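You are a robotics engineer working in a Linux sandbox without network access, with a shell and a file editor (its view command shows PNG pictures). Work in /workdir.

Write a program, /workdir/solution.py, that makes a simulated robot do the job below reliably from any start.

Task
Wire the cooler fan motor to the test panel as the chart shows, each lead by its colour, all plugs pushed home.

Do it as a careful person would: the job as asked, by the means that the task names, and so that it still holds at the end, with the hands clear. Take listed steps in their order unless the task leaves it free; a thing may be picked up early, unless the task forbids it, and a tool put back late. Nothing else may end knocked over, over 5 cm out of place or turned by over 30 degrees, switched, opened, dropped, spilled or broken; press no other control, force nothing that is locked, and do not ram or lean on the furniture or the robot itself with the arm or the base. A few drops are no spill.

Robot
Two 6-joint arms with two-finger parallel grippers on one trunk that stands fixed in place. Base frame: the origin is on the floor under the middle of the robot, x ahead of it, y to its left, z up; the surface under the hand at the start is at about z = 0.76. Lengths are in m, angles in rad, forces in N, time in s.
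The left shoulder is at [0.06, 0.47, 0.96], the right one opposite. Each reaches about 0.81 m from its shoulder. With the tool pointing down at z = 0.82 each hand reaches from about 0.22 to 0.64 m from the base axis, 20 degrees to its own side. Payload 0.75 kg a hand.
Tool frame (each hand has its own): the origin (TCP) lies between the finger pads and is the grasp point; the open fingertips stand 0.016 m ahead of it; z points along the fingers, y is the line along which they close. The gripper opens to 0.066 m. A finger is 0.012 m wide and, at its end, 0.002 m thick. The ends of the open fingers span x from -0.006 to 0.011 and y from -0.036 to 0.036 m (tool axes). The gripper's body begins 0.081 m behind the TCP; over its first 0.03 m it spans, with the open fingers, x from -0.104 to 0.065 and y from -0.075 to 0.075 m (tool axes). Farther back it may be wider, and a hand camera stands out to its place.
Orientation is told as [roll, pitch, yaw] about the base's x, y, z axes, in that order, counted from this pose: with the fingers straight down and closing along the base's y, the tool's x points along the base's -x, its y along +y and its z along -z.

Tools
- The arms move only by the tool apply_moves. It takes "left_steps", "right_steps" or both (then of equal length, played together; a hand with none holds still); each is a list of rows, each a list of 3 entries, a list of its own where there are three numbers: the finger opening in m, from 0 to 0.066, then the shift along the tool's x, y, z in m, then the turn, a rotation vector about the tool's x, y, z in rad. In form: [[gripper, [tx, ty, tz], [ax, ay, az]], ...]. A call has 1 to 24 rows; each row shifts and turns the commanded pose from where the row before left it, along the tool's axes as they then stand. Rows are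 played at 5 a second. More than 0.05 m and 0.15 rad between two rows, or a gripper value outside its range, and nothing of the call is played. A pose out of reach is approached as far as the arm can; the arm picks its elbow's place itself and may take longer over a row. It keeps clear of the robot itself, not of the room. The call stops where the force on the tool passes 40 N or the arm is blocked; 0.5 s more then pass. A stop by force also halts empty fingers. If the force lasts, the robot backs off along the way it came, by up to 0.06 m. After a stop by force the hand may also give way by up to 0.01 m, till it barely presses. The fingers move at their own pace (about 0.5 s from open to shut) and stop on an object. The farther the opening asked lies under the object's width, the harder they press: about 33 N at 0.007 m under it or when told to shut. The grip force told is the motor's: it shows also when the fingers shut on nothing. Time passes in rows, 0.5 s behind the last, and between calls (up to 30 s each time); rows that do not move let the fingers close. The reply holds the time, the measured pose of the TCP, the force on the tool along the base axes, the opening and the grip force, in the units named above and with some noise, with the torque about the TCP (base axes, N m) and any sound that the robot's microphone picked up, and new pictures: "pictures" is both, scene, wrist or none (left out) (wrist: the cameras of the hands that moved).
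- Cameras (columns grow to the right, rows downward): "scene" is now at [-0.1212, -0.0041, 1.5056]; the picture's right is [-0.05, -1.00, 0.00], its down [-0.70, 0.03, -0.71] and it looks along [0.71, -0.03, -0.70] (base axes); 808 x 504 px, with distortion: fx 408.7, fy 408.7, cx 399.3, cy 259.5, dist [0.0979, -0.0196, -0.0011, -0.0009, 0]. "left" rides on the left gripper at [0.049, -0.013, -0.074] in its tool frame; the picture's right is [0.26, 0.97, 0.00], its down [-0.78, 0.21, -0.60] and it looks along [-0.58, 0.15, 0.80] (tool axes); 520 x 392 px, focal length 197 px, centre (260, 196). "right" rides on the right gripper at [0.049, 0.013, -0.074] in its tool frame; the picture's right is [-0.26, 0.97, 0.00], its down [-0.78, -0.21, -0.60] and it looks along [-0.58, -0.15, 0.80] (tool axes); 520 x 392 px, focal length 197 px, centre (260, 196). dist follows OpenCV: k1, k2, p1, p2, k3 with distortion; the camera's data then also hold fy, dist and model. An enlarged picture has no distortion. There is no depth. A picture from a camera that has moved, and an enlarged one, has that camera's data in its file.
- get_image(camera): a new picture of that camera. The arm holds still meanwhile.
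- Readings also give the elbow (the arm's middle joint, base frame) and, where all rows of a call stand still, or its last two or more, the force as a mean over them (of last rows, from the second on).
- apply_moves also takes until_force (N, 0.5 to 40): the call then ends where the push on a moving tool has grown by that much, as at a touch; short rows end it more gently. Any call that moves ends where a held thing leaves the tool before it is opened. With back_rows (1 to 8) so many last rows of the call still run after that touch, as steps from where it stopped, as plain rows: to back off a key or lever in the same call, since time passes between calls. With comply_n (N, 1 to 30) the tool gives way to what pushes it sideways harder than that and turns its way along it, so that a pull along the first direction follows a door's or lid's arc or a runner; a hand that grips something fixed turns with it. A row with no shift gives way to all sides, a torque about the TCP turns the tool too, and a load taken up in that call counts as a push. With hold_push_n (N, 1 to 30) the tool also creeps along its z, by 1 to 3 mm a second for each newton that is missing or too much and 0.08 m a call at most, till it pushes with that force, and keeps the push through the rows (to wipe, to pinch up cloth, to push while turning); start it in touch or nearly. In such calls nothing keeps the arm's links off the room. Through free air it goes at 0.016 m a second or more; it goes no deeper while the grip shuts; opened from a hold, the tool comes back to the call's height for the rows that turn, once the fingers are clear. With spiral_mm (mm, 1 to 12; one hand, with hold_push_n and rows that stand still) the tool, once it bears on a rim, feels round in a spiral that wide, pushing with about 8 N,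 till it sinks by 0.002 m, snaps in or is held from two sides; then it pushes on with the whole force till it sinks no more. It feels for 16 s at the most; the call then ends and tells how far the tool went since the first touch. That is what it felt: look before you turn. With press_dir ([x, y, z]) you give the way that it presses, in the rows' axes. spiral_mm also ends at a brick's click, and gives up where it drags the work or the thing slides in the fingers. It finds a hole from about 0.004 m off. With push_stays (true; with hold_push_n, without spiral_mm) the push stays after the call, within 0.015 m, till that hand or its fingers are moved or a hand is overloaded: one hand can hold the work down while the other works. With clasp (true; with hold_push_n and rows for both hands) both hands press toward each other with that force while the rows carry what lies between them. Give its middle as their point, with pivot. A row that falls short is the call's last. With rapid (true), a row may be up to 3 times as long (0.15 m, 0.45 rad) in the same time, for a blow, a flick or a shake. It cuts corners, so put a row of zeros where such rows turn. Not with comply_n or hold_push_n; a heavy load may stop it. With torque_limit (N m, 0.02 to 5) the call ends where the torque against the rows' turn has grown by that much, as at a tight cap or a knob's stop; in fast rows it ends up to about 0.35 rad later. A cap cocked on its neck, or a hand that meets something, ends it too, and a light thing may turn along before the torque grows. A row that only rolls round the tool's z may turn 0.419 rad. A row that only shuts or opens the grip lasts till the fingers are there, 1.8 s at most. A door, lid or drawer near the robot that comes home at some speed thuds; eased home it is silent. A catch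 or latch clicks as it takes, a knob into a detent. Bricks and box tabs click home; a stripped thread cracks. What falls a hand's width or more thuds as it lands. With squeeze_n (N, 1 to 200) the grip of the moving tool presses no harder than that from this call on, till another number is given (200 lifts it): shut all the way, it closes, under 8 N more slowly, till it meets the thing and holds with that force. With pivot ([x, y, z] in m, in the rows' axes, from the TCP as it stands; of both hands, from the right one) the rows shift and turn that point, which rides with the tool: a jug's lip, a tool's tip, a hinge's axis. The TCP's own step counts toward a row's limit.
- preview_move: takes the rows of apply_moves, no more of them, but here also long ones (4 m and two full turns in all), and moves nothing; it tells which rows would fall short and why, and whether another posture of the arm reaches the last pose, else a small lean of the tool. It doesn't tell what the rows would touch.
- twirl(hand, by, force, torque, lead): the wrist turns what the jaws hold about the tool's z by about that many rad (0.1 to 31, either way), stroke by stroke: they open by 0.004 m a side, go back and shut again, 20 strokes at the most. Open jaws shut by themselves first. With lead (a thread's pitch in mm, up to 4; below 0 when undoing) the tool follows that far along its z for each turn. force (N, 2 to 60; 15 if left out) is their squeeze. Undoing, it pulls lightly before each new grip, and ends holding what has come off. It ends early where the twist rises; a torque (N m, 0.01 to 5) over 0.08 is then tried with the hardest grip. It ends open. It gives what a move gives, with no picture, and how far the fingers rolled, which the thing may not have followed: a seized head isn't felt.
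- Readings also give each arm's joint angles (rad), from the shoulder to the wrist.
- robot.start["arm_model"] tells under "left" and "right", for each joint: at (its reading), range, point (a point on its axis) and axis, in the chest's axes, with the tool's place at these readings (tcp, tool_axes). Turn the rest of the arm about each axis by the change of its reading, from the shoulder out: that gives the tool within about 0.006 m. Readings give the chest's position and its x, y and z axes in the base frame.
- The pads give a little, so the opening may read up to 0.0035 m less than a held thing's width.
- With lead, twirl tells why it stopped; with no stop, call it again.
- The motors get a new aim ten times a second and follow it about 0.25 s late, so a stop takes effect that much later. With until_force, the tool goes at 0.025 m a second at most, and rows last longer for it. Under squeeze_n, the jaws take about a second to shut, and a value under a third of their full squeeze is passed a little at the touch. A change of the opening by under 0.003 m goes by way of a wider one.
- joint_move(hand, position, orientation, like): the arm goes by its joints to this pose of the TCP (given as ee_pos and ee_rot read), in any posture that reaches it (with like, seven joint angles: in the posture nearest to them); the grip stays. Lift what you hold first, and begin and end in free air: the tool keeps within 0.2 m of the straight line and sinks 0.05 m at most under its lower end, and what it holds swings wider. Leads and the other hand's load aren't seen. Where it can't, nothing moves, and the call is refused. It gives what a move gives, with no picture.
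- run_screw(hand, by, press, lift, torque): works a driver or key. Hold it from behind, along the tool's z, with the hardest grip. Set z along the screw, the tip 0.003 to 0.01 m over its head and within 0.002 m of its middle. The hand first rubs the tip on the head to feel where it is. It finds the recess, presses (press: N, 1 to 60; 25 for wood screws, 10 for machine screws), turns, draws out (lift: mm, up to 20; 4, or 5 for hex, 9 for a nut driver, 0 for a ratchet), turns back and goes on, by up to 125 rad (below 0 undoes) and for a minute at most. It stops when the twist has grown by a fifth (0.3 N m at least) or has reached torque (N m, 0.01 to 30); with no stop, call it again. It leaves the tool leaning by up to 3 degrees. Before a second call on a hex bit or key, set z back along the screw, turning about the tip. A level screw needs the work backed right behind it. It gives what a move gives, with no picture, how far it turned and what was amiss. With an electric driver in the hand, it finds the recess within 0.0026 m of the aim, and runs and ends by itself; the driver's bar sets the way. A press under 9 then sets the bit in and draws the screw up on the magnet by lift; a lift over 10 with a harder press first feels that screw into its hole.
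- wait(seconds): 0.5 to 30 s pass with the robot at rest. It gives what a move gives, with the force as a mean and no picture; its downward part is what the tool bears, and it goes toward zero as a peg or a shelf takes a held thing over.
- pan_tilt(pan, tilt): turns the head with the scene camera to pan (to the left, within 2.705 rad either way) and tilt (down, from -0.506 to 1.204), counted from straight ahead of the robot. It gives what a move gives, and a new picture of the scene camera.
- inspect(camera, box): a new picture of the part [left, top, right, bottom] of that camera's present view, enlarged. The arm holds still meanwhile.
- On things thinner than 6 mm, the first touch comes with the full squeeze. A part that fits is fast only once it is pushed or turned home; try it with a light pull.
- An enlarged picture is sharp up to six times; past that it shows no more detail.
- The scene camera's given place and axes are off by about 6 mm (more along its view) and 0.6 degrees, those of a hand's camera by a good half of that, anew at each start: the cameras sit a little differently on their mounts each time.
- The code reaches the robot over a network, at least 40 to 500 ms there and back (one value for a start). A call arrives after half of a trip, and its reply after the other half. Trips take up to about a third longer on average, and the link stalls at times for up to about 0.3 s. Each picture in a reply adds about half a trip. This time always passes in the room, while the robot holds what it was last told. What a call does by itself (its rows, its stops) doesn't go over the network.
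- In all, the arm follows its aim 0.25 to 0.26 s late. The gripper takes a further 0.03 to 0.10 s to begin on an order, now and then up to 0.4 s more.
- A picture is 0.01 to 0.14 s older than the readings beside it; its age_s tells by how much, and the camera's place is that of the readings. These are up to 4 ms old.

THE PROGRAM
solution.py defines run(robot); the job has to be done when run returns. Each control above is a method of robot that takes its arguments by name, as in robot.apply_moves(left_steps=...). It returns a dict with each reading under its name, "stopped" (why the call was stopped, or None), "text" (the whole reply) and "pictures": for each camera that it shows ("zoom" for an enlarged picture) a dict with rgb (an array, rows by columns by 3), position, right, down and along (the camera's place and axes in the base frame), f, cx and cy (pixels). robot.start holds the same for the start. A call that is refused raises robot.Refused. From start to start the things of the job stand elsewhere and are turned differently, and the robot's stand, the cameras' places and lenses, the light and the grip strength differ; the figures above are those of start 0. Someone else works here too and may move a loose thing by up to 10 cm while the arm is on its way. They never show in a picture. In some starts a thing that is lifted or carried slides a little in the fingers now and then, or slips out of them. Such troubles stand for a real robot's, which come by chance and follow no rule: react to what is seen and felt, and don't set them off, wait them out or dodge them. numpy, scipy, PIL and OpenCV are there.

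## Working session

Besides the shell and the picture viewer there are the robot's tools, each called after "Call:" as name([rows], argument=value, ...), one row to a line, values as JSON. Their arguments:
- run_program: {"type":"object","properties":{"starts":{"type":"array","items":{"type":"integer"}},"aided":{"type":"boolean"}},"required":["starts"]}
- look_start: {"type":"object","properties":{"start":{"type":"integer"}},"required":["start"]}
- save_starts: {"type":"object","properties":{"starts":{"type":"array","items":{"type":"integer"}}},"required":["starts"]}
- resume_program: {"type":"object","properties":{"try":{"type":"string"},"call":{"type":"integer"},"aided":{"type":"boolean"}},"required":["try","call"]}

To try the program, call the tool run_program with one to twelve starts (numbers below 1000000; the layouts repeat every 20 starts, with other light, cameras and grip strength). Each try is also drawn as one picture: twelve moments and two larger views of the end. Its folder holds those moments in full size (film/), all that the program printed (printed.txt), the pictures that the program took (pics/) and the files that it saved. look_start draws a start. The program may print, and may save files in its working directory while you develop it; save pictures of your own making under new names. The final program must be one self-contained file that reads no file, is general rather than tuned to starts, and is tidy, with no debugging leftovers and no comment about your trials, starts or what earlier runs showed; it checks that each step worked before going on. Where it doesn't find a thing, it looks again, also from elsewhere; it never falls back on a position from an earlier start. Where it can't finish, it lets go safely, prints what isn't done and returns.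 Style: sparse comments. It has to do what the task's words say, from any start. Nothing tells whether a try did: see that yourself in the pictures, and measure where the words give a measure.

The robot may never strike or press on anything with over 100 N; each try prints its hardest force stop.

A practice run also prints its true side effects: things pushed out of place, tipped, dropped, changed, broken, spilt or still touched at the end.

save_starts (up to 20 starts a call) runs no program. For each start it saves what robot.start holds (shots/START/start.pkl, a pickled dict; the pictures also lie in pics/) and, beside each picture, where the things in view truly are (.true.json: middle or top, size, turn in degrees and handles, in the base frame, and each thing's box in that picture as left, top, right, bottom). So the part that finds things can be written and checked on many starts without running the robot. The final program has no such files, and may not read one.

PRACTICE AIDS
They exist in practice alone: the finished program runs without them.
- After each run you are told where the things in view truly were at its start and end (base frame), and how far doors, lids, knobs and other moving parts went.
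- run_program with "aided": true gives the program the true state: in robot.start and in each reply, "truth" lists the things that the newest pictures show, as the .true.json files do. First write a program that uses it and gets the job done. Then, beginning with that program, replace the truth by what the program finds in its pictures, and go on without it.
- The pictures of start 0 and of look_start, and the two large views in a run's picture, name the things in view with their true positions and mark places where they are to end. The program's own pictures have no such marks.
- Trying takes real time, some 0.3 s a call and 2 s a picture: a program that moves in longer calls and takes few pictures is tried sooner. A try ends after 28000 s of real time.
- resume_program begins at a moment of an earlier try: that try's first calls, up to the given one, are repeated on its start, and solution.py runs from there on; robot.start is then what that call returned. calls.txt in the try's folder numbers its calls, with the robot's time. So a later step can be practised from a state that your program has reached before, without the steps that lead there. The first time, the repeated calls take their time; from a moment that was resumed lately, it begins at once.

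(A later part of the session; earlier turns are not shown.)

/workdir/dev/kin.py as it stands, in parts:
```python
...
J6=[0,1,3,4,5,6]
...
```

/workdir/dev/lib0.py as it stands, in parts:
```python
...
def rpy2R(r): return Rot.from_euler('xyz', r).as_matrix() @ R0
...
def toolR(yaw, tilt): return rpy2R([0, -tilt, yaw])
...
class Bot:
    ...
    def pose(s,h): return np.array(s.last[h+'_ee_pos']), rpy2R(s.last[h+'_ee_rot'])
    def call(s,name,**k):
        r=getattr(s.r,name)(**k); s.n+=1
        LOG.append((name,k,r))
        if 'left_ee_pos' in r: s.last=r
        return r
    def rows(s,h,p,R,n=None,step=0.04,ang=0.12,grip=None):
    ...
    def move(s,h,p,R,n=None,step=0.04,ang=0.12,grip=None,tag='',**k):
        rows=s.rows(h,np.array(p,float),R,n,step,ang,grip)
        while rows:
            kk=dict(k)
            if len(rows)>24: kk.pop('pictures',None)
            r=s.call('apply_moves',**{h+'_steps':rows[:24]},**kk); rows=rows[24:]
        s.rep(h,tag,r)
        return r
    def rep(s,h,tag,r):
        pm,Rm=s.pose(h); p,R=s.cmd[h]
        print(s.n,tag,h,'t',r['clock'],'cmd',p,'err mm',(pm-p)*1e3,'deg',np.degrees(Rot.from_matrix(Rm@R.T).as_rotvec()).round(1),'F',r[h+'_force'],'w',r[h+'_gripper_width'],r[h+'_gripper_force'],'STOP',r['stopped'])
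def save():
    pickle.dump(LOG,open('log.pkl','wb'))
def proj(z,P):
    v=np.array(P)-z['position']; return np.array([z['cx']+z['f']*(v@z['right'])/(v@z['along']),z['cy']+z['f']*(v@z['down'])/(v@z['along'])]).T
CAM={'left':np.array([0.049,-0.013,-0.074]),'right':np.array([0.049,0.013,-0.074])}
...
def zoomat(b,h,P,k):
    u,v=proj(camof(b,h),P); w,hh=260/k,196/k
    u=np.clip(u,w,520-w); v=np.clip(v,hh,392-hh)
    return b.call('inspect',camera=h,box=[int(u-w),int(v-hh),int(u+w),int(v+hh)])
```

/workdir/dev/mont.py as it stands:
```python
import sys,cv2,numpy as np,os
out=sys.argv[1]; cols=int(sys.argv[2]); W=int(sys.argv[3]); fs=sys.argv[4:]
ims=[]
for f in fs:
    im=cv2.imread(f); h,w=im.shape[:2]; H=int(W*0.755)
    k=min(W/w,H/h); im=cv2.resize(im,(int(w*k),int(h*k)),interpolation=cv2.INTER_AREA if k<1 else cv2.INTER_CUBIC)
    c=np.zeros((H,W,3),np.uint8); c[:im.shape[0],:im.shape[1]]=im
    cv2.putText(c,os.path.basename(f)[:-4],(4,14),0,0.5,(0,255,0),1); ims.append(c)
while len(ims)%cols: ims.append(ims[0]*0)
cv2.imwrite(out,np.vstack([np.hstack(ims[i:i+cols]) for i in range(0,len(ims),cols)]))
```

View /workdir/pics/b.png

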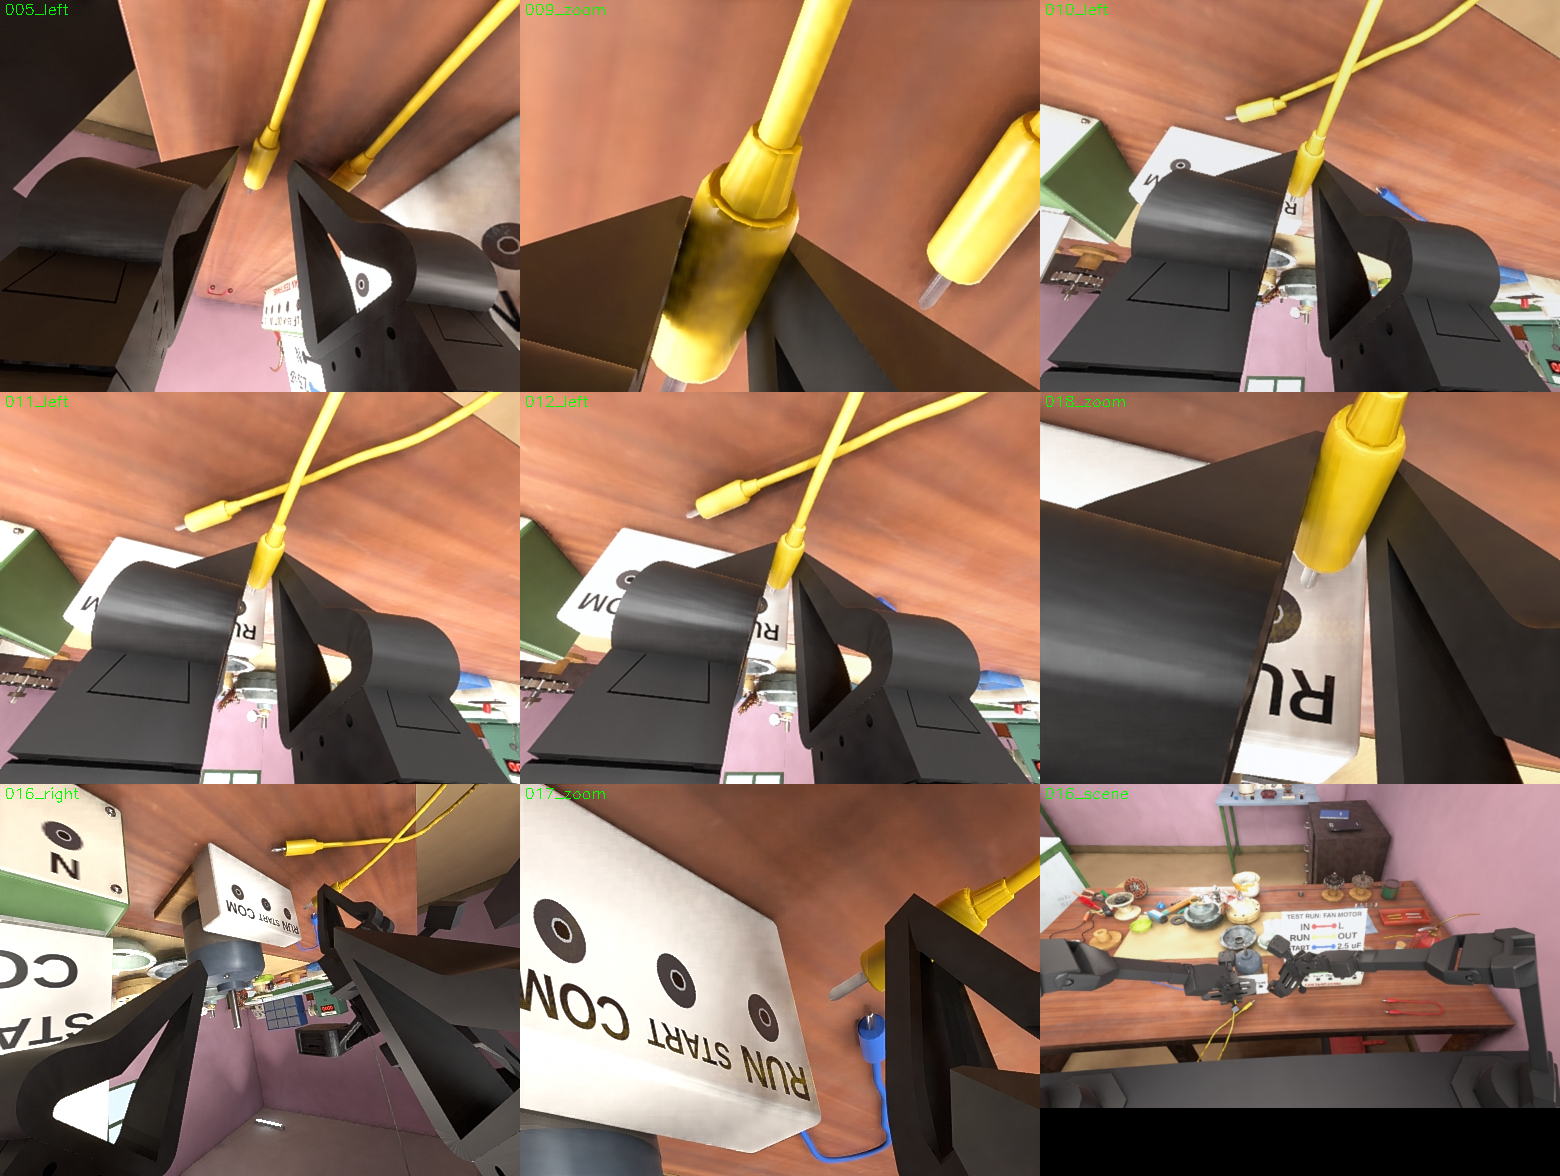

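```bash
cd /workdir; cat > dev/t2.py <<'E'
import sys,pickle,cv2; sys.path.insert(0,'dev')
from kin import *; from lib0 import *
L=pickle.load(open('runs/004_start0/log.pkl','rb'))
last=None; Z=[]
for i,(n,k,r) in enumerate(L):
    if n=='inspect' and k['camera']=='right': Z.append((i,r['pictures']['zoom'],last))
    if 'left_ee_pos' in r: last=r
def match(a,b,box):
    l,t,r,bb=box; m=cv2.matchTemplate(b,a[t:bb,l:r],cv2.TM_CCOEFF_NORMED); _,v,_,(x,y)=cv2.minMaxLoc(m)
    dx=(m[y,x+1]-m[y,x-1])/(2*(2*m[y,x]-m[y,x+1]-m[y,x-1])); dy=(m[y+1,x]-m[y-1,x])/(2*(2*m[y,x]-m[y+1,x]-m[y-1,x]))
    return np.array([x+dx-l,y+dy-t]),v
def tip(r): return np.array(r['left_ee_pos'])+rpy2R(r['left_ee_rot'])@np.array([-0.005,0,0.012])
z0=Z[0][1]; r0=Z[0][2]
for i,z,r in Z:
    s,v=match(z0['rgb'],z['rgb'],(135,165,180,228)); m,v2=match(z0['rgb'],z['rgb'],(365,100,440,190))
    pred=proj(z0,tip(r))-proj(z0,tip(r0)); k=(tip(r0)-z0['position'])@z0['along']/z0['f']*1e3
    print(i,'sock',s.round(1),'seen mm',((m-s)*k).round(2),'read mm',(pred*k).round(2),'diff',((m-s-pred)*k).round(2),round(v2,2),np.array(r['left_joint angles'])[J6])
# finger positions over starts
ims=[]
for h in('left','right'):
    acc=[]
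    for i in range(20):
        im=pickle.load(open(f'shots/{i}/start.pkl','rb'))['pictures'][h]['rgb']
        acc.append((im.max(2)<75).astype(np.float32))
    ims.append((255-np.mean(acc,0)*255).astype(np.uint8))
cv2.imwrite('pics/a.png',np.hstack(ims))
E
python3 dev/t2.py
```

```text
13 sock [-0.  0.] seen mm [ 0.03 -0.  ] read mm [0. 0.] diff [ 0.03 -0.  ] 1.0 [ 0.892  0.41   1.939 -0.482  0.639  1.33 ]
20 sock [-0.8  2.7] seen mm [ 2.43 -1.5 ] read mm [ 2.16 -1.42] diff [ 0.27 -0.08] 0.98 [ 0.88   0.41   1.955 -0.483  0.628  1.325]
26 sock [-1.   1.8] seen mm [-3.58 -2.19] read mm [-4.25 -1.59] diff [ 0.66 -0.59] 0.98 [ 0.897  0.424  1.915 -0.476  0.649  1.323]
30 sock [-1.1  1.6] seen mm [-0.89 -4.12] read mm [-1.63 -3.84] diff [ 0.74 -0.28] 0.98 [ 0.892  0.424  1.927 -0.476  0.644  1.325]
36 sock [-1.8  1.1] seen mm [ 1.05 -1.67] read mm [ 0.15 -1.22] diff [ 0.9  -0.44] 0.99 [ 0.89   0.417  1.929 -0.469  0.653  1.312]
42 sock [-1.6  1.7] seen mm [-3.15 -5.52] read mm [-3.45 -5.2 ] diff [ 0.3  -0.32] 0.98 [ 0.89   0.429  1.932 -0.49   0.625  1.34 ]
46 sock [-1.8  2.1] seen mm [-0.6  -6.45] read mm [-1.44 -5.9 ] diff [ 0.83 -0.55] 0.97 [ 0.89   0.429  1.934 -0.482  0.634  1.328]
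52 sock [-1.7  2.9] seen mm [-5.46 -0.02] read mm [-5.99 -0.29] diff [0.53 0.27] 0.97 [ 0.876  0.428  1.922 -0.475  0.637  1.307]
58 sock [-1.6  3.7] seen mm [  5.85 -11.51] read mm [  4.56 -10.49] diff [ 1.29 -1.02] 0.94 [ 0.901  0.426  1.948 -0.487  0.637  1.346]
62 sock [-1.8  4.2] seen mm [ 1.78 -5.81] read mm [ 0.83 -5.45] diff [ 0.94 -0.37] 0.98 [ 0.89   0.422  1.939 -0.48   0.637  1.325]
```

View /workdir/pics/a.png

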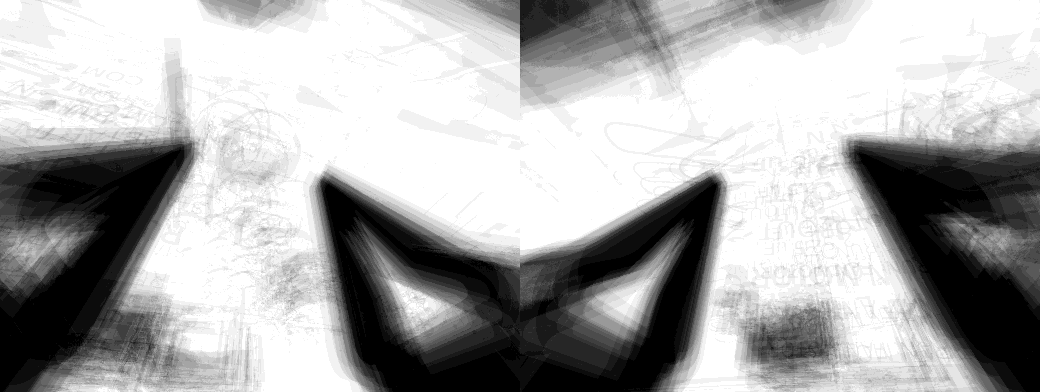

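```bash
cd /workdir; cat > dev/e3.py <<'E'
def run(robot):
    try: main(robot)
    finally: save()
def main(robot):
    b=Bot(robot)
    yaw=np.radians(4); d=np.array([np.cos(yaw),np.sin(yaw),0]); e=np.array([-d[1],d[0],0])
    s=np.array([0.495,0.141,0.8])-0.065*d+0.04*e
    R=toolR(yaw,np.radians(20)); p=s-0.055*d+[0,0,0.010]
    b.cmd['left']=(p,R); b.grip['left']=0.0
    def look():
        b.call('inspect',camera='right',box=[255,85,345,153]); b.call('inspect',camera='left',box=[205,150,305,225])
    b.move('left',p+0.012*d,R,step=0.006,tag='near'); look()
    for k in (0.018,0.024,0.030):
        b.move('left',p+k*d,R,step=0.003,tag='push'); b.call('inspect',camera='right',box=[255,85,345,153])
    r=b.call('apply_moves',left_steps=[[0,[0,0,0],[0,0,0]]]*6,hold_push_n=15,spiral_mm=5,press_dir=(R.T@d).tolist()); print(r['text'][:900]); look()
E
cat dev/lib0.py dev/e3.py > solution.py
```

```text
(no output)
```

Call:
resume_program(try="004_start0", call=15)

```text
start 0: the program ran to its end; ended at 37 s after 12 calls; force stops 0; side effects: tr yellow lead a is still touched; picture: runs/005_start0/film.png
truly, at the start (base frame, m): red test lead middle [0.353, -0.424, 0.763]; red banana plug middle [0.338, -0.328, 0.766], turned -6.0 degrees; red banana plug middle [0.382, -0.332, 0.766], turned -6.0 degrees; yellow test lead middle [0.369, 0.282, 0.762]; yellow banana plug middle [0.346, 0.143, 0.766], turned -1.0 degrees; yellow banana plug middle [0.39, 0.143, 0.766], turned -1.0 degrees; blue test lead middle [0.505, 0.413, 0.762]; blue banana plug middle [0.441, 0.31, 0.766], turned -22.0 degrees; blue banana plug middle [0.482, 0.294, 0.766], turned -22.0 degrees; black test lead middle [0.55, -0.406, 0.763]; black banana plug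 middle [0.541, -0.3, 0.766], turned -8.0 degrees; black banana plug middle [0.584, -0.306, 0.766], turned -8.0 degrees; cooler fan motor middle [0.495, 0.141, 0.843], turned -86.0 degrees; wiring chart middle [0.535, -0.118, 0.926], turned -89.0 degrees; fan test panel middle [0.515, -0.118, 0.797], turned -89.0 degrees; green motor cover middle [0.675, 0.075, 0.778], turned 90.0 degrees
truly, at the end (base frame, m): red test lead middle [0.353, -0.424, 0.763]; red banana plug middle [0.338, -0.328, 0.766], turned -6.0 degrees; red banana plug middle [0.382, -0.332, 0.766], turned -6.0 degrees; yellow test lead middle [0.288, 0.211, 0.753]; yellow banana plug middle [0.415, 0.176, 0.802], turned -112.0 degrees; yellow banana plug middle [0.386, 0.14, 0.766], turned -139.0 degrees; blue test lead middle [0.505, 0.413, 0.762]; blue banana plug middle [0.441, 0.31, 0.766], turned -22.0 degrees; blue banana plug middle [0.482, 0.294, 0.766], turned -22.0 degrees; cooler fan motor middle [0.495, 0.141, 0.843], turned -87.0 degrees; wiring chart middle [0.535, -0.118, 0.926], turned -89.0 degrees; fan test panel middle [0.515, -0.118, 0.797], turned -89.0 degrees; green motor cover middle [0.675, 0.075, 0.778], turned 90.0 degrees; grey motor cover middle [0.703, 0.205, 0.778], turned 90.0 degrees; cardboard sheet middle [0.761, 0.273, 0.762], turned 90.0 degrees; white polybag middle [0.779, 0.05, 0.771]
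1 near left t 23.2 cmd [0.3845 0.1734 0.81  ] err mm [-0.8728 -0.8689  2.5   ] deg [-0.5 -0.1  0. ] F [-5.7, 4.9, 1.0] w 0.0101 32.9 STOP None
4 push left t 25.0 cmd [0.3905 0.1738 0.81  ] err mm [-1.1582 -1.3874  2.8   ] deg [-0.5 -0.1  0. ] F [-5.5, 5.2, 1.3] w 0.0101 32.3 STOP None
6 push left t 26.6 cmd [0.3964 0.1742 0.81  ] err mm [-4.2436 -2.1059  1.7   ] deg [-0.4  0.1 -0.1] F [-7.6, 6.5, 2.2] w 0.0101 32.4 STOP None
8 push left t 28.2 cmd [0.4024 0.1746 0.81  ] err mm [-6.829  -5.1245  1.9   ] deg [-0.3  0.1 -0.7] F [-6.2, 3.6, 2.5] w 0.0101 32.5 STOP None
clock: 36.3
left_ee_pos: [0.4072, 0.1699, 0.8129]
left_ee_rot: [0.01, -0.313, 0.047]
left_force: [2.2, -2.4, 4.5]
left_mean force: [-14.14, 6.03, 4.35]
left_moment: [0.16, 0.09, 0.13]
left_gripper_width: 0.0101
left_gripper_force: 32.8
left_joint angles: [0.817, 0.478, 0.0, 1.803, -0.382, 0.698, 1.14]
left_elbow: [0.1907, 0.3325, 1.1996]
right_ee_pos: [0.375, 0.0493, 0.8961]
right_ee_rot: [-0.002, -0.78, 1.082]
right_force: [-1.3, -1.4, -0.4]
right_mean force: [-2.34, -4.11, 1.5]
right_moment: [0.16, -0.14, -0.01]
right_gripper_width: 0.0662
right_gripper_force: 0.1
right_joint angles: [1.009, 0.543, 0.0, 1.541, 0.178, 0.283, -0.225]
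right_elbow: [0.1702, -0.2963, 1.1866]
left joints allow a turn about the tool's z of: [4.189, -1.92]
the left tool went since the first touch: [0.0088, 0.0006, 0.0009]
chest position: [-0.0003, 0.0001, 0.9602]
chest axes: [[1.0, 0.0, 0.0002], [0.0, 1.0, 0.0
```

```bash
cd /workdir/runs/005_start0/; tail -3 printed.txt | cut -c1-300; cd pics; ls | grep png | tr '\n' ' '; python3 ../../../dev/mont.py /workdir/pics/b.png 3 520 $(ls *zoom.png | tail -7)
```

```text
the left tool went since the first touch: [0.0088, 0.0006, 0.0009]
chest position: [-0.0003, 0.0001, 0.9602]
chest axes: [[1.0, 0.0, 0.0002], [0.0, 1.0, 0.0
020_zoom.png 022_zoom.png 023_zoom.png 025_zoom.png 028_zoom.png 030_zoom.png 033_zoom.png 034_zoom.png 
```

View /workdir/pics/b.png

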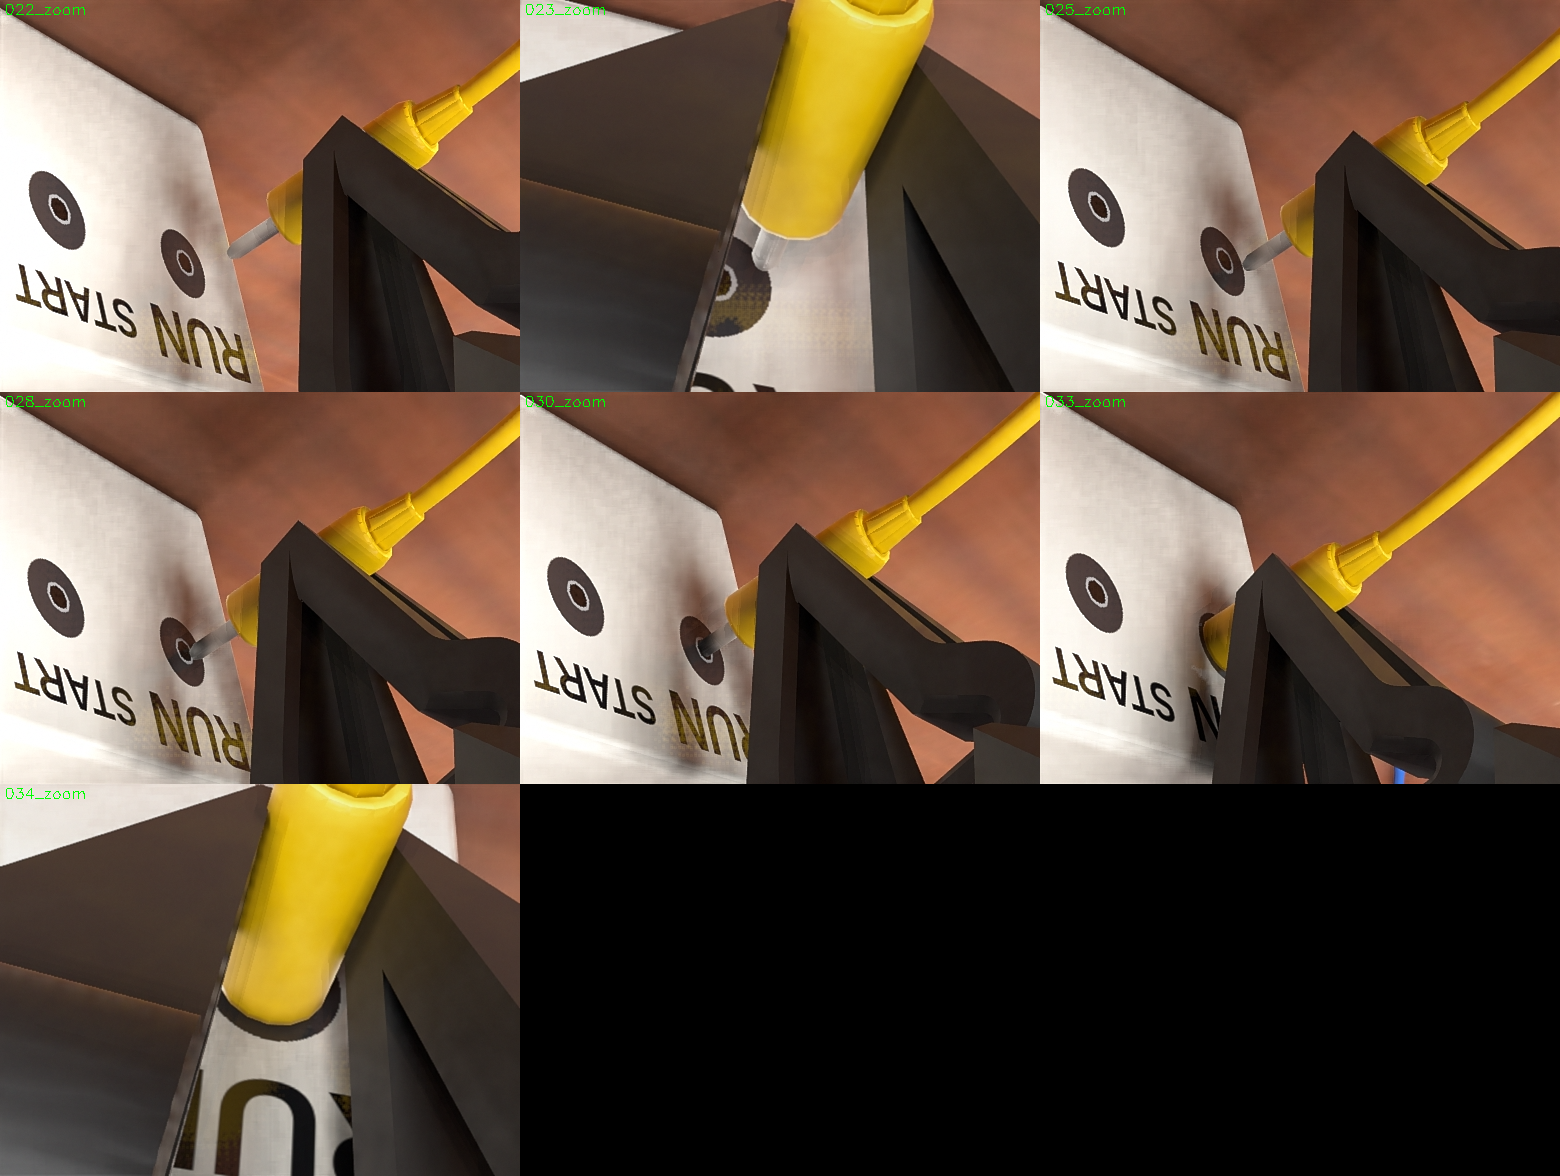

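```bash
cd /workdir; cat > dev/e4.py <<'E'
def run(robot):
    try: main(robot)
    finally: save()
def frame(a,dep):
    yaw=np.radians(a['yaw']+90); d=np.array([np.cos(yaw),np.sin(yaw),0]); e=np.array([-d[1],d[0],0])
    o=np.array(a['centre'])-dep*d; o[2]=0.8
    return o,d,e,yaw
def both(b,tl,tr,**k):
    n=1
    for h,t in(('left',tl),('right',tr)):
        p0,R0_=b.cmd[h]; n=max(n,int(np.ceil(max(np.linalg.norm(t[0]-p0)/0.045,Rot.from_matrix(R0_.T@t[1]).magnitude()/0.14))))
    b.call('apply_moves',left_steps=b.rows('left',tl[0],tl[1],n=n),right_steps=b.rows('right',tr[0],tr[1],n=n),**k)
def main(robot):
    b=Bot(robot)
    T={}
    for a in robot.start['truth']: T.setdefault(a['name'],[]).append(a)
    pickle.dump(robot.start,open('start.pkl','wb'))
    F={'left':frame(T['cooler fan motor'][0],0.065),'right':frame(T['fan test panel'][0],0.0625)}
    park={'left':(np.array([0.3,0.42,1.08]),toolR(0,0)),'right':(np.array([0.3,-0.42,1.08]),toolR(0,0))}
    both(b,(b.cmd['left'][0]*[0.8,1,0]+[0,0,1.1],toolR(0,0)),(b.cmd['right'][0]*[0.8,1,0]+[0,0,1.1],toolR(0,0)))
    both(b,park['left'],park['right'])
    b.call('pan_tilt',pan=0.0,tilt=0.9)
    o,d,e,yaw=F['right']
    for h,sg in(('left',1),('right',-1)):
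        for az,el,dist,lat in ((65,30,0.42,0.05),(50,45,0.33,0.08),(45,30,0.27,0.08),(15,45,0.24,0.09),(0,50,0.21,0.05),(25,58,0.27,0.06)):
            az=-sg*np.radians(az); el=np.radians(el)
            v=np.cos(el)*(np.cos(az)*d+np.sin(az)*e)-np.sin(el)*np.array([0,0,1])
            Ro=toolR(yaw+az,np.pi/2-el-np.radians(12))
            b.move(h,o+sg*lat*e-dist*v-Ro@CAM[h],Ro,step=0.048,ang=0.14,tag='cal',pictures='wrist')
        th=np.radians(20)
        pl=min(T[('blue' if h=='left' else 'black')+' banana plug'],key=lambda a:a['centre'][0])
        c=np.array(pl['centre']); py=np.radians(pl['yaw']-90*sg)
        R=toolR(py,th); pd=np.array([np.cos(py),np.sin(py),0]); g=c-0.006*pd
        b.move(h,g+[0,0,0.2],R,grip=0.03,step=0.048,ang=0.14,tag='above')
        b.move(h,g+[0,0,0.05],R,step=0.048,tag='above',pictures='wrist')
        zoomat(b,h,c,2.2)
        r=b.move(h,g+[0,0,-0.01],R,step=0.01,tag='down',until_force=6,pictures='wrist')
        r=b.call('apply_moves',**{h+'_steps':[[0.03,[0,0,0],[0,0,0]]]}); b.rep(h,'still',r)
        b.cmd[h]=b.pose(h)
        r=b.call('apply_moves',**{h+'_steps':[[0.0,[0,0,0],[0,0,0]]]}); b.rep(h,'shut',r); b.grip[h]=0.0
        r=b.move(h,g+[0,0,0.12],R,tag='lift')
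        b.call('inspect',camera=h,box=[195,110,325,208])
        oo,dd,ee,yy=F[h]; R=toolR(yy,th); s=oo+(0 if h=='left' else 0.021)*ee
        b.move(h,s-0.08*dd+[0,0,0.11],R,tag='survey',pictures='wrist')
        b.move(h,s-0.055*dd+[0,0,0.012],R,tag='front',pictures='wrist')
        b.move(h,s-0.044*dd+[0,0,0.012],R,tag='front')
        b.call('inspect',camera=h,box=[180,115,340,235])
        b.move(h,s-0.09*dd+[0,0,-0.02],R,tag='lay')
        b.move(h,s-0.09*dd+[0,0,-0.02],R,n=1,grip=0.066,tag='open')
        b.move(h,s-0.12*dd+[0,0,0.25],R,step=0.048,tag='up')
        b.move(h,*park[h],step=0.048,ang=0.14,tag='park')
    b.call('get_image',camera='scene')
    for box in ([150,190,390,340],[300,190,540,340],[450,190,690,340]): b.call('inspect',camera='scene',box=box)
E
cat dev/lib0.py dev/e4.py > solution.py
```

```text
(no output)
```

Call:
run_program(starts=[0,7,12], aided=true)

```text
start 0: the program ran to its end; ended at 76 s after 51 calls; force stops 1, the hardest at 40 N; side effects: none; picture: runs/006_start0/film.png
truly, at the start (base frame, m): red test lead middle [0.353, -0.424, 0.763]; red banana plug middle [0.338, -0.328, 0.766], turned -6.0 degrees; red banana plug middle [0.382, -0.332, 0.766], turned -6.0 degrees; yellow test lead middle [0.369, 0.282, 0.762]; yellow banana plug middle [0.346, 0.143, 0.766], turned -1.0 degrees; yellow banana plug middle [0.39, 0.143, 0.766], turned -1.0 degrees; blue test lead middle [0.505, 0.413, 0.762]; blue banana plug middle [0.441, 0.31, 0.766], turned -22.0 degrees; blue banana plug middle [0.482, 0.294, 0.766], turned -22.0 degrees; black test lead middle [0.55, -0.406, 0.763]; black banana plug middle [0.541, -0.3, 0.766], turned -8.0 degrees; black banana plug middle [0.584, -0.306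, 0.766], turned -8.0 degrees; cooler fan motor middle [0.495, 0.141, 0.843], turned -86.0 degrees; wiring chart middle [0.535, -0.118, 0.926], turned -89.0 degrees; fan test panel middle [0.515, -0.118, 0.797], turned -89.0 degrees; green motor cover middle [0.675, 0.075, 0.778], turned 90.0 degrees
truly, at the end (base frame, m): red test lead middle [0.353, -0.424, 0.763]; red banana plug middle [0.338, -0.328, 0.766], turned -6.0 degrees; red banana plug middle [0.382, -0.332, 0.766], turned -6.0 degrees; yellow test lead middle [0.367, 0.283, 0.762]; yellow banana plug middle [0.341, 0.144, 0.766], turned -1.0 degrees; yellow banana plug middle [0.39, 0.143, 0.766], turned 0.0 degrees; blue test lead middle [0.317, 0.236, 0.762]; blue banana plug middle [0.367, 0.115, 0.768], turned -105.0 degrees; blue banana plug middle [0.461, 0.259, 0.766], turned -76.0 degrees; black test lead middle [0.55, -0.406, 0.763]; black banana plug middle [0.541, -0.3, 0.766], turned -8.0 degrees; black banana plug middle [0.584, -0.306, 0.766], turned -8.0 degrees; wiring chart middle [0.534, -0.118, 0.926], turned -89.0 degrees; oil can middle [0.6, -0.56, 0.853], turned 90.0 degrees; binding thread reel middle [0.605, -0.43, 0.785], turned 90.0 degrees; cooler fan motor middle [0.495, 0.141, 0.843], turned -86.0 degrees
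 None
30 cal right t 50.6 cmd [ 0.3966 -0.1831  0.9185] err mm [-0.0376 -2.9244  1.0647] deg [-0.2  0.4  0.1] F [-3.8, -5.5, -0.6] w 0.0662 0.0 STOP None
31 cal right t 52.3 cmd [ 0.3948 -0.2222  0.9762] err mm [-1.5906 -1.6924 -8.5947] deg [-0.5  1.2 -0.2] F [0.0, 0.7, -4.0] w 0.0662 0.1 STOP None
32 above right t 54.6 cmd [ 0.5402 -0.3059  0.966 ] err mm [-1.965  -2.5584 -2.8   ] deg [-0.   0.8 -0.7] F [-9.8, -1.9, -2.2] w 0.0301 0.0 STOP None
33 above right t 56.4 cmd [ 0.5402 -0.3059  0.816 ] err mm [23.335   8.0416 71.5   ] deg [ 4.4 -6.5 -1.2] F [-3.4, -0.4, 1.2] w 0.0301 0.1 STOP stopped in row 4 (right hand): the force on the tool passed its limit at 40 N (the readings are from after the stop); the commanded pose is now the measured one
35 down right t 58.3 cmd [ 0.5402 -0.3059  0.756 ] err mm [ 24.335    8.5416 131.2   ] deg [ 4.5 -6.7 -0.9] F [-2.5, 0.0, 1.7] w 0.0301 0.0 STOP stopped in row 2 (right hand): the force on the tool changed by as much as was asked; the commanded pose now lies on the row's line, as far along as the tool got
36 still right t 59.3 cmd [ 0.5402 -0.3059  0.756 ] err mm [ 24.435    8.1416 131.3   ] deg [ 4.4 -6.6 -1. ] F [0.0, -0.3, 1.6] w 0.0301 0.1 STOP None
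37 shut right t 60.4 cmd [ 0.5646 -0.2978  0.8873] err mm [-1.   0.   0.2] deg [-0.1  0.1  0. ] F [-3.4, -0.4, 1.0] w 0.0 26.2 STOP None
38 lift right t 61.6 cmd [ 0.5402 -0.3059  0.886 ] err mm [ 2.835  -0.6584  4.    ] deg [ 0.6 -0.5 -1.1] F [-0.7, 0.5, 4.2] w 0.0 25.8 STOP None
40 survey right t 65.0 cmd [ 0.3722 -0.0995  0.91  ] err mm [-2.0552 -4.0098  0.    ] deg [-0.6 -0.3  0.1] F [-5.4, -6.6, 0.3] w 0.0 25.6 STOP None
41 front right t 66.4 cmd [ 0.3972 -0.0991  0.812 ] err mm [ 1.6486 -3.9461  4.1   ] deg [-0.5 -0.5  0. ] F [0.7, -0.3, 2.5] w 0.0 26.0 STOP None
42 front right t 67.5 cmd [ 0.4081 -0.0989  0.812 ] err mm [ 0.7503 -5.4381  1.5   ] deg [-0.6 -0.5 -0. ] F [-5.5, -7.7, 1.3] w 0.0 26.0 STOP None
44 lay right t 68.9 cmd [ 0.3622 -0.0997  0.78  ] err mm [ 3.6433 -0.6353  5.    ] deg [-0.4 -0.7 -0.2] F [1.5, 1.4, 3.9] w 0.0 25.9 STOP None
45 open right t 70.3 cmd [ 0.3622 -0.0997  0.78  ] err mm [ 2.5433 -1.5353  3.5   ] deg [-0.3 -0.6 -0.2] F [-2.2, -1.5, 2.8] w 0.066 0.0 STOP None
46 up right t 72.2 cmd [ 0.3322 -0.1002  1.05  ] err mm [ -1.3613  -0.8117 -14.7   ] deg [-1.8  0.1 -0.4] F [0.6, 1.5, -3.9] w 0.066 0.1 STOP None
47 park right t 74.4 cmd [ 0.3  -0.42  1.08] err mm [1.2 1.5 2.6] deg [-0.5 -0.6 -0.4] F [6.4, 0.5, 2.9] w 0.066 0.2 STOP None

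start 7: the program ran to its end; ended at 90 s after 51 calls; force stops 1, the hardest at 59 N; side effects: tr chart is still touched; picture: runs/006_start7/film.png
truly, at the start (base frame, m): red test lead middle [0.385, -0.371, 0.763]; red banana plug middle [0.366, -0.276, 0.766], turned -4.0 degrees; red banana plug middle [0.41, -0.277, 0.766], turned -4.0 degrees; yellow test lead middle [0.417, 0.366, 0.762]; yellow banana plug middle [0.354, 0.239, 0.766], turned -19.0 degrees; yellow banana plug middle [0.396, 0.226, 0.766], turned -19.0 degrees; blue test lead middle [0.537, 0.437, 0.762]; blue banana plug middle [0.473, 0.333, 0.766], turned -22.0 degrees; blue banana plug middle [0.514, 0.317, 0.766], turned -22.0 degrees; black test lead middle [0.562, -0.366, 0.763]; black banana plug middle [0.578, -0.261, 0.766], turned -22.0 degrees; black banana plug middle [0.619, -0.276, 0.766], turned -22.0 degrees; wiring chart middle [0.503, -0.039, 0.926], turned -78.0 degrees; cooler fan motor middle [0.502, 0.198, 0.843], turned -98.0 degrees; fan test panel middle [0.484, -0.043, 0.797], turned -78.0 degrees; green motor cover middle [0.675, 0.125, 0.778], turned 90.0 degrees
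truly, at the end (base frame, m): red test lead middle [0.384, -0.371, 0.763]; red banana plug middle [0.366, -0.276, 0.766], turned -3.0 degrees; red banana plug middle [0.398, -0.277, 0.766], turned 4.0 degrees; yellow test lead middle [0.418, 0.368, 0.762]; yellow banana plug middle [0.355, 0.244, 0.766], turned -20.0 degrees; yellow banana plug middle [0.393, 0.227, 0.766], turned -19.0 degrees; blue test lead middle [0.346, 0.315, 0.764]; blue banana plug middle [0.341, 0.176, 0.766], turned 3.0 degrees; blue banana plug middle [0.492, 0.298, 0.766], turned -5.0 degrees; black test lead middle [0.248, -0.103, 0.749]; black banana plug middle [0.353, -0.046, 0.766], turned -164.0 degrees; black banana plug middle [0.336, -0.184, 0.766], turned 62.0 degrees; wiring chart middle [0.284, 0.164, 0.821], turned -124.0 degrees; cooler fan motor middle [0.502, 0.198, 0.843], turned -98.0 degrees
0.3802 -0.1295  0.9185] err mm [-2.6293 -0.7354  3.2647] deg [ 0.3  0.2 -0.1] F [-3.8, -6.9, 0.2] w 0.0662 0.1 STOP None
31 cal right t 59.9 cmd [ 0.3859 -0.1682  0.9762] err mm [-3.3829 -0.27   -9.3947] deg [-0.5  0.8 -0.3] F [0.4, 0.8, -4.6] w 0.0662 0.1 STOP None
32 above right t 62.0 cmd [ 0.5758 -0.2666  0.966 ] err mm [-2.3524  0.5631 -2.1   ] deg [ 0.3  0.6 -0.7] F [-10.2, -2.5, -1.1] w 0.03 0.0 STOP None
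33 above right t 63.8 cmd [ 0.5758 -0.2666  0.816 ] err mm [1.2476 3.2631 1.4   ] deg [ 0.6  0.4 -0.4] F [1.8, 0.8, 2.5] w 0.03 0.1 STOP None
35 down right t 67.7 cmd [ 0.5758 -0.2666  0.756 ] err mm [ 0.7476  3.4631 20.5   ] deg [ 0.9  0.1 -0.6] F [1.9, 0.5, 3.8] w 0.0291 0.0 STOP stopped in row 7 (right hand): the force on the tool changed by as much as was asked; the commanded pose now lies on the row's line, as far along as the tool got
36 still right t 69.1 cmd [ 0.5758 -0.2666  0.756 ] err mm [ 0.6476  3.4631 20.6   ] deg [ 0.9  0.1 -0.6] F [1.5, 0.2, 2.2] w 0.0295 0.1 STOP None
37 shut right t 70.4 cmd [ 0.5764 -0.2631  0.7766] err mm [ 0.2 -0.1 -0.1] deg [-0.  -0.1  0.1] F [6.0, 1.7, -0.4] w 0.01 32.4 STOP None
38 lift right t 72.0 cmd [ 0.5758 -0.2666  0.886 ] err mm [ -4.2524  -2.6369 -17.1   ] deg [-0.6  1.4  0.1] F [1.6, 0.5, -5.5] w 0.0099 31.7 STOP None
40 survey right t 75.4 cmd [ 0.3402 -0.0521  0.91  ] err mm [-10.9478   1.1863   0.7   ] deg [-0.2 -0.6  1.5] F [-11.0, -15.0, 6.6] w 0.0099 32.4 STOP None
41 front right t 77.0 cmd [ 0.3647 -0.0469  0.812 ] err mm [-48.3015   8.7885  95.5   ] deg [ 0.4 -1.   4. ] F [-4.4, -1.9, 0.0] w 0.0099 32.3 STOP stopped in row 3 (right hand): the force on the tool passed its limit at 59 N (the readings are from after the stop); the commanded pose is now the measured one
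42 front right t 78.3 cmd [ 0.3755 -0.0446  0.812 ] err mm [-52.7611  10.5015 104.7   ] deg [ 0.9 -1.2  4.7] F [-12.3, -14.0, 4.1] w 0.0099 31.6 STOP None
44 lay right t 80.3 cmd [ 0.3305 -0.0542  0.78  ] err mm [-38.2663   2.6654  92.6   ] deg [-0.  -0.7  2.3] F [2.5, 8.8, -1.1] w 0.0099 32.0 STOP None
45 open right t 81.8 cmd [ 0.3305 -0.0542  0.78  ] err mm [-39.7663   3.4654  92.2   ] deg [ 0.1 -1.   2.7] F [3.1, 7.7, -2.6] w 0.0658 0.1 STOP None
46 up right t 84.1 cmd [ 0.3011 -0.0604  1.05  ] err mm [-41.9219  -5.1972  98.1   ] deg [ 1.2 -1.6  2. ] F [-2.2, -8.6, -6.6] w 0.0659 0.0 STOP None
47 park right t 86.7 cmd [ 0.3  -0.42  1.08] err mm [-29.5  -5.9  90.3] deg [ 1.5 -1.5  2.2] F [5.4, 1.4, 3.4] w 0.0659 0.0 STOP None

start 12: the program ran to its end; ended at 62 s after 51 calls; force stops 1, the hardest at 40 N; side effects: none; picture: runs/006_start12/film.png
truly, at the start (base frame, m): red test lead middle [0.364, -0.352, 0.763]; red banana plug middle [0.32, -0.265, 0.766], turned 12.0 degrees; red banana plug middle [0.363, -0.255, 0.766], turned 12.0 degrees; yellow test lead middle [0.341, 0.46, 0.762]; yellow banana plug middle [0.376, 0.323, 0.766], turned 23.0 degrees; yellow banana plug middle [0.416, 0.34, 0.766], turned 23.0 degrees; blue test lead middle [0.53, 0.47, 0.762]; blue banana plug middle [0.497, 0.353, 0.766], turned -6.0 degrees; blue banana plug middle [0.541, 0.349, 0.766], turned -6.0 degrees; black test lead middle [0.493, -0.353, 0.763]; black banana plug middle [0.527, -0.253, 0.766], turned -32.0 degrees; black banana plug middle [0.565, -0.275, 0.766], turned -32.0 degrees; wiring chart middle [0.532, -0.057, 0.926], turned -95.0 degrees; fan test panel middle [0.513, -0.055, 0.797], turned -95.0 degrees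; cooler fan motor middle [0.508, 0.198, 0.843], turned -89.0 degrees; binding thread reel middle [0.605, -0.38, 0.785], turned 90.0 degrees
truly, at the end (base frame, m): red test lead middle [0.364, -0.352, 0.763]; red banana plug middle [0.32, -0.265, 0.766], turned 12.0 degrees; red banana plug middle [0.363, -0.255, 0.766], turned 12.0 degrees; yellow test lead middle [0.341, 0.46, 0.762]; yellow banana plug middle [0.376, 0.323, 0.766], turned 23.0 degrees; yellow banana plug middle [0.416, 0.34, 0.766], turned 23.0 degrees; blue test lead middle [0.53, 0.47, 0.762]; blue banana plug middle [0.497, 0.353, 0.766], turned -6.0 degrees; blue banana plug middle [0.541, 0.349, 0.766], turned -6.0 degrees; black test lead middle [0.493, -0.353, 0.763]; black banana plug middle [0.527, -0.253, 0.766], turned -32.0 degrees; black banana plug middle [0.565, -0.275, 0.766], turned -32.0 degrees; oil can middle [0.6, -0.51, 0.853], turned 90.0 degrees; binding thread reel middle [0.605, -0.38, 0.785], turned 90.0 degrees; blue lead wire middle [0.671, -0.47, 0.761]; yellow lead wire middle [0.701, -0.47, 0.761]
truly, parts that move: grey motor shaft turns from 0 (shut) to 360 (open) degrees: 0.1 at the start, 0.1 to 0.1 on the way, 0.1 at the end
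19.7  44.1] F [-1.3, -1.4, 0.9] w 0.0658 0.0 STOP None
31 cal right t 42.7 cmd [ 0.3826 -0.1461  0.9762] err mm [-40.4564 -85.5286 -53.1947] deg [ 14.3 -24.3  19.4] F [-0.7, -0.6, -0.8] w 0.0658 0.1 STOP None
32 above right t 43.7 cmd [ 0.5238 -0.2581  0.966 ] err mm [-182.3205   25.7883  -43.7   ] deg [ 20.9 -18.3 -17.2] F [-3.2, -2.4, 2.2] w 0.0298 0.1 STOP None
33 above right t 45.1 cmd [ 0.5238 -0.2581  0.816 ] err mm [-129.1205   69.2883  -23.4   ] deg [ 20.9 -18.  -17.2] F [-2.9, -3.1, 2.2] w 0.0298 0.1 STOP None
35 down right t 47.1 cmd [ 0.5238 -0.2581  0.756 ] err mm [-121.9205   74.9883   25.    ] deg [ 21.2 -18.4 -17.2] F [-8.8, -6.3, 9.3] w 0.0302 0.1 STOP stopped in row 3 (right hand): the force on the tool changed by as much as was asked; the commanded pose now lies on the row's line, as far along as the tool got
36 still right t 48.0 cmd [ 0.5238 -0.2581  0.756 ] err mm [-122.0205   74.8883   25.    ] deg [ 21.3 -18.2 -17.3] F [-1.4, 0.1, -1.2] w 0.0302 0.0 STOP None
37 shut right t 49.0 cmd [ 0.4018 -0.1832  0.781 ] err mm [0.  0.  0.1] deg [-0.1 -0.1  0.1] F [1.7, 1.6, 0.6] w 0.0002 25.8 STOP None
38 lift right t 51.6 cmd [ 0.5238 -0.2581  0.886 ] err mm [-4.1205 -0.2117  0.8   ] deg [ 0.3  0.  -0.2] F [-7.6, -2.2, 0.9] w 0.0002 25.9 STOP None
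40 survey right t 53.2 cmd [ 0.3729 -0.0217  0.91  ] err mm [ 103.5275 -167.9398  -25.8   ] deg [ 0.7  1.2 44.4] F [8.8, 5.6, -2.5] w 0.0002 25.3 STOP None
41 front right t 54.5 cmd [ 0.3978 -0.0238  0.812 ] err mm [  92.7226 -157.2609   39.5   ] deg [ 0.8 -0.9 43.8] F [7.3, 4.8, 0.7] w 0.0002 0.2 STOP stopped in row 3 (right hand): the force on the tool passed its limit at 40 N (the readings are from after the stop); the commanded pose is now the measured one
42 front right t 55.4 cmd [ 0.4087 -0.0248  0.812 ] err mm [  86.0645 -153.3022   41.7   ] deg [ 0.8 -0.5 43.9] F [-7.5, -5.3, 1.1] w 0.0002 0.1 STOP None
44 lay right t 56.6 cmd [ 0.3629 -0.0208  0.78  ] err mm [ 115.3894 -168.4113   71.3   ] deg [ 2.1 -5.7 43.9] F [11.7, 8.9, 18.7] w 0.0002 0.0 STOP None
45 open right t 57.8 cmd [ 0.3629 -0.0208  0.78  ] err mm [ 127.9894 -191.4113   71.5   ] deg [ 2.4 -5.6 39.7] F [11.9, 0.0, 19.1] w 0.0645 0.1 STOP None
46 up right t 59.7 cmd [ 0.333  -0.0182  1.05  ] err mm [ 102.4753 -209.226    29.2   ] deg [ 1.5  0.9 44.6] F [0.3, 1.0, -4.6] w 0.0656 0.0 STOP None
47 park right t 61.3 cmd [ 0.3  -0.42  1.08] err mm [270.3  22.9  20.8] deg [  4.5 -10.   41. ] F [-12.9, -2.1, -7.5] w 0.0656 0.1 STOP None
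```

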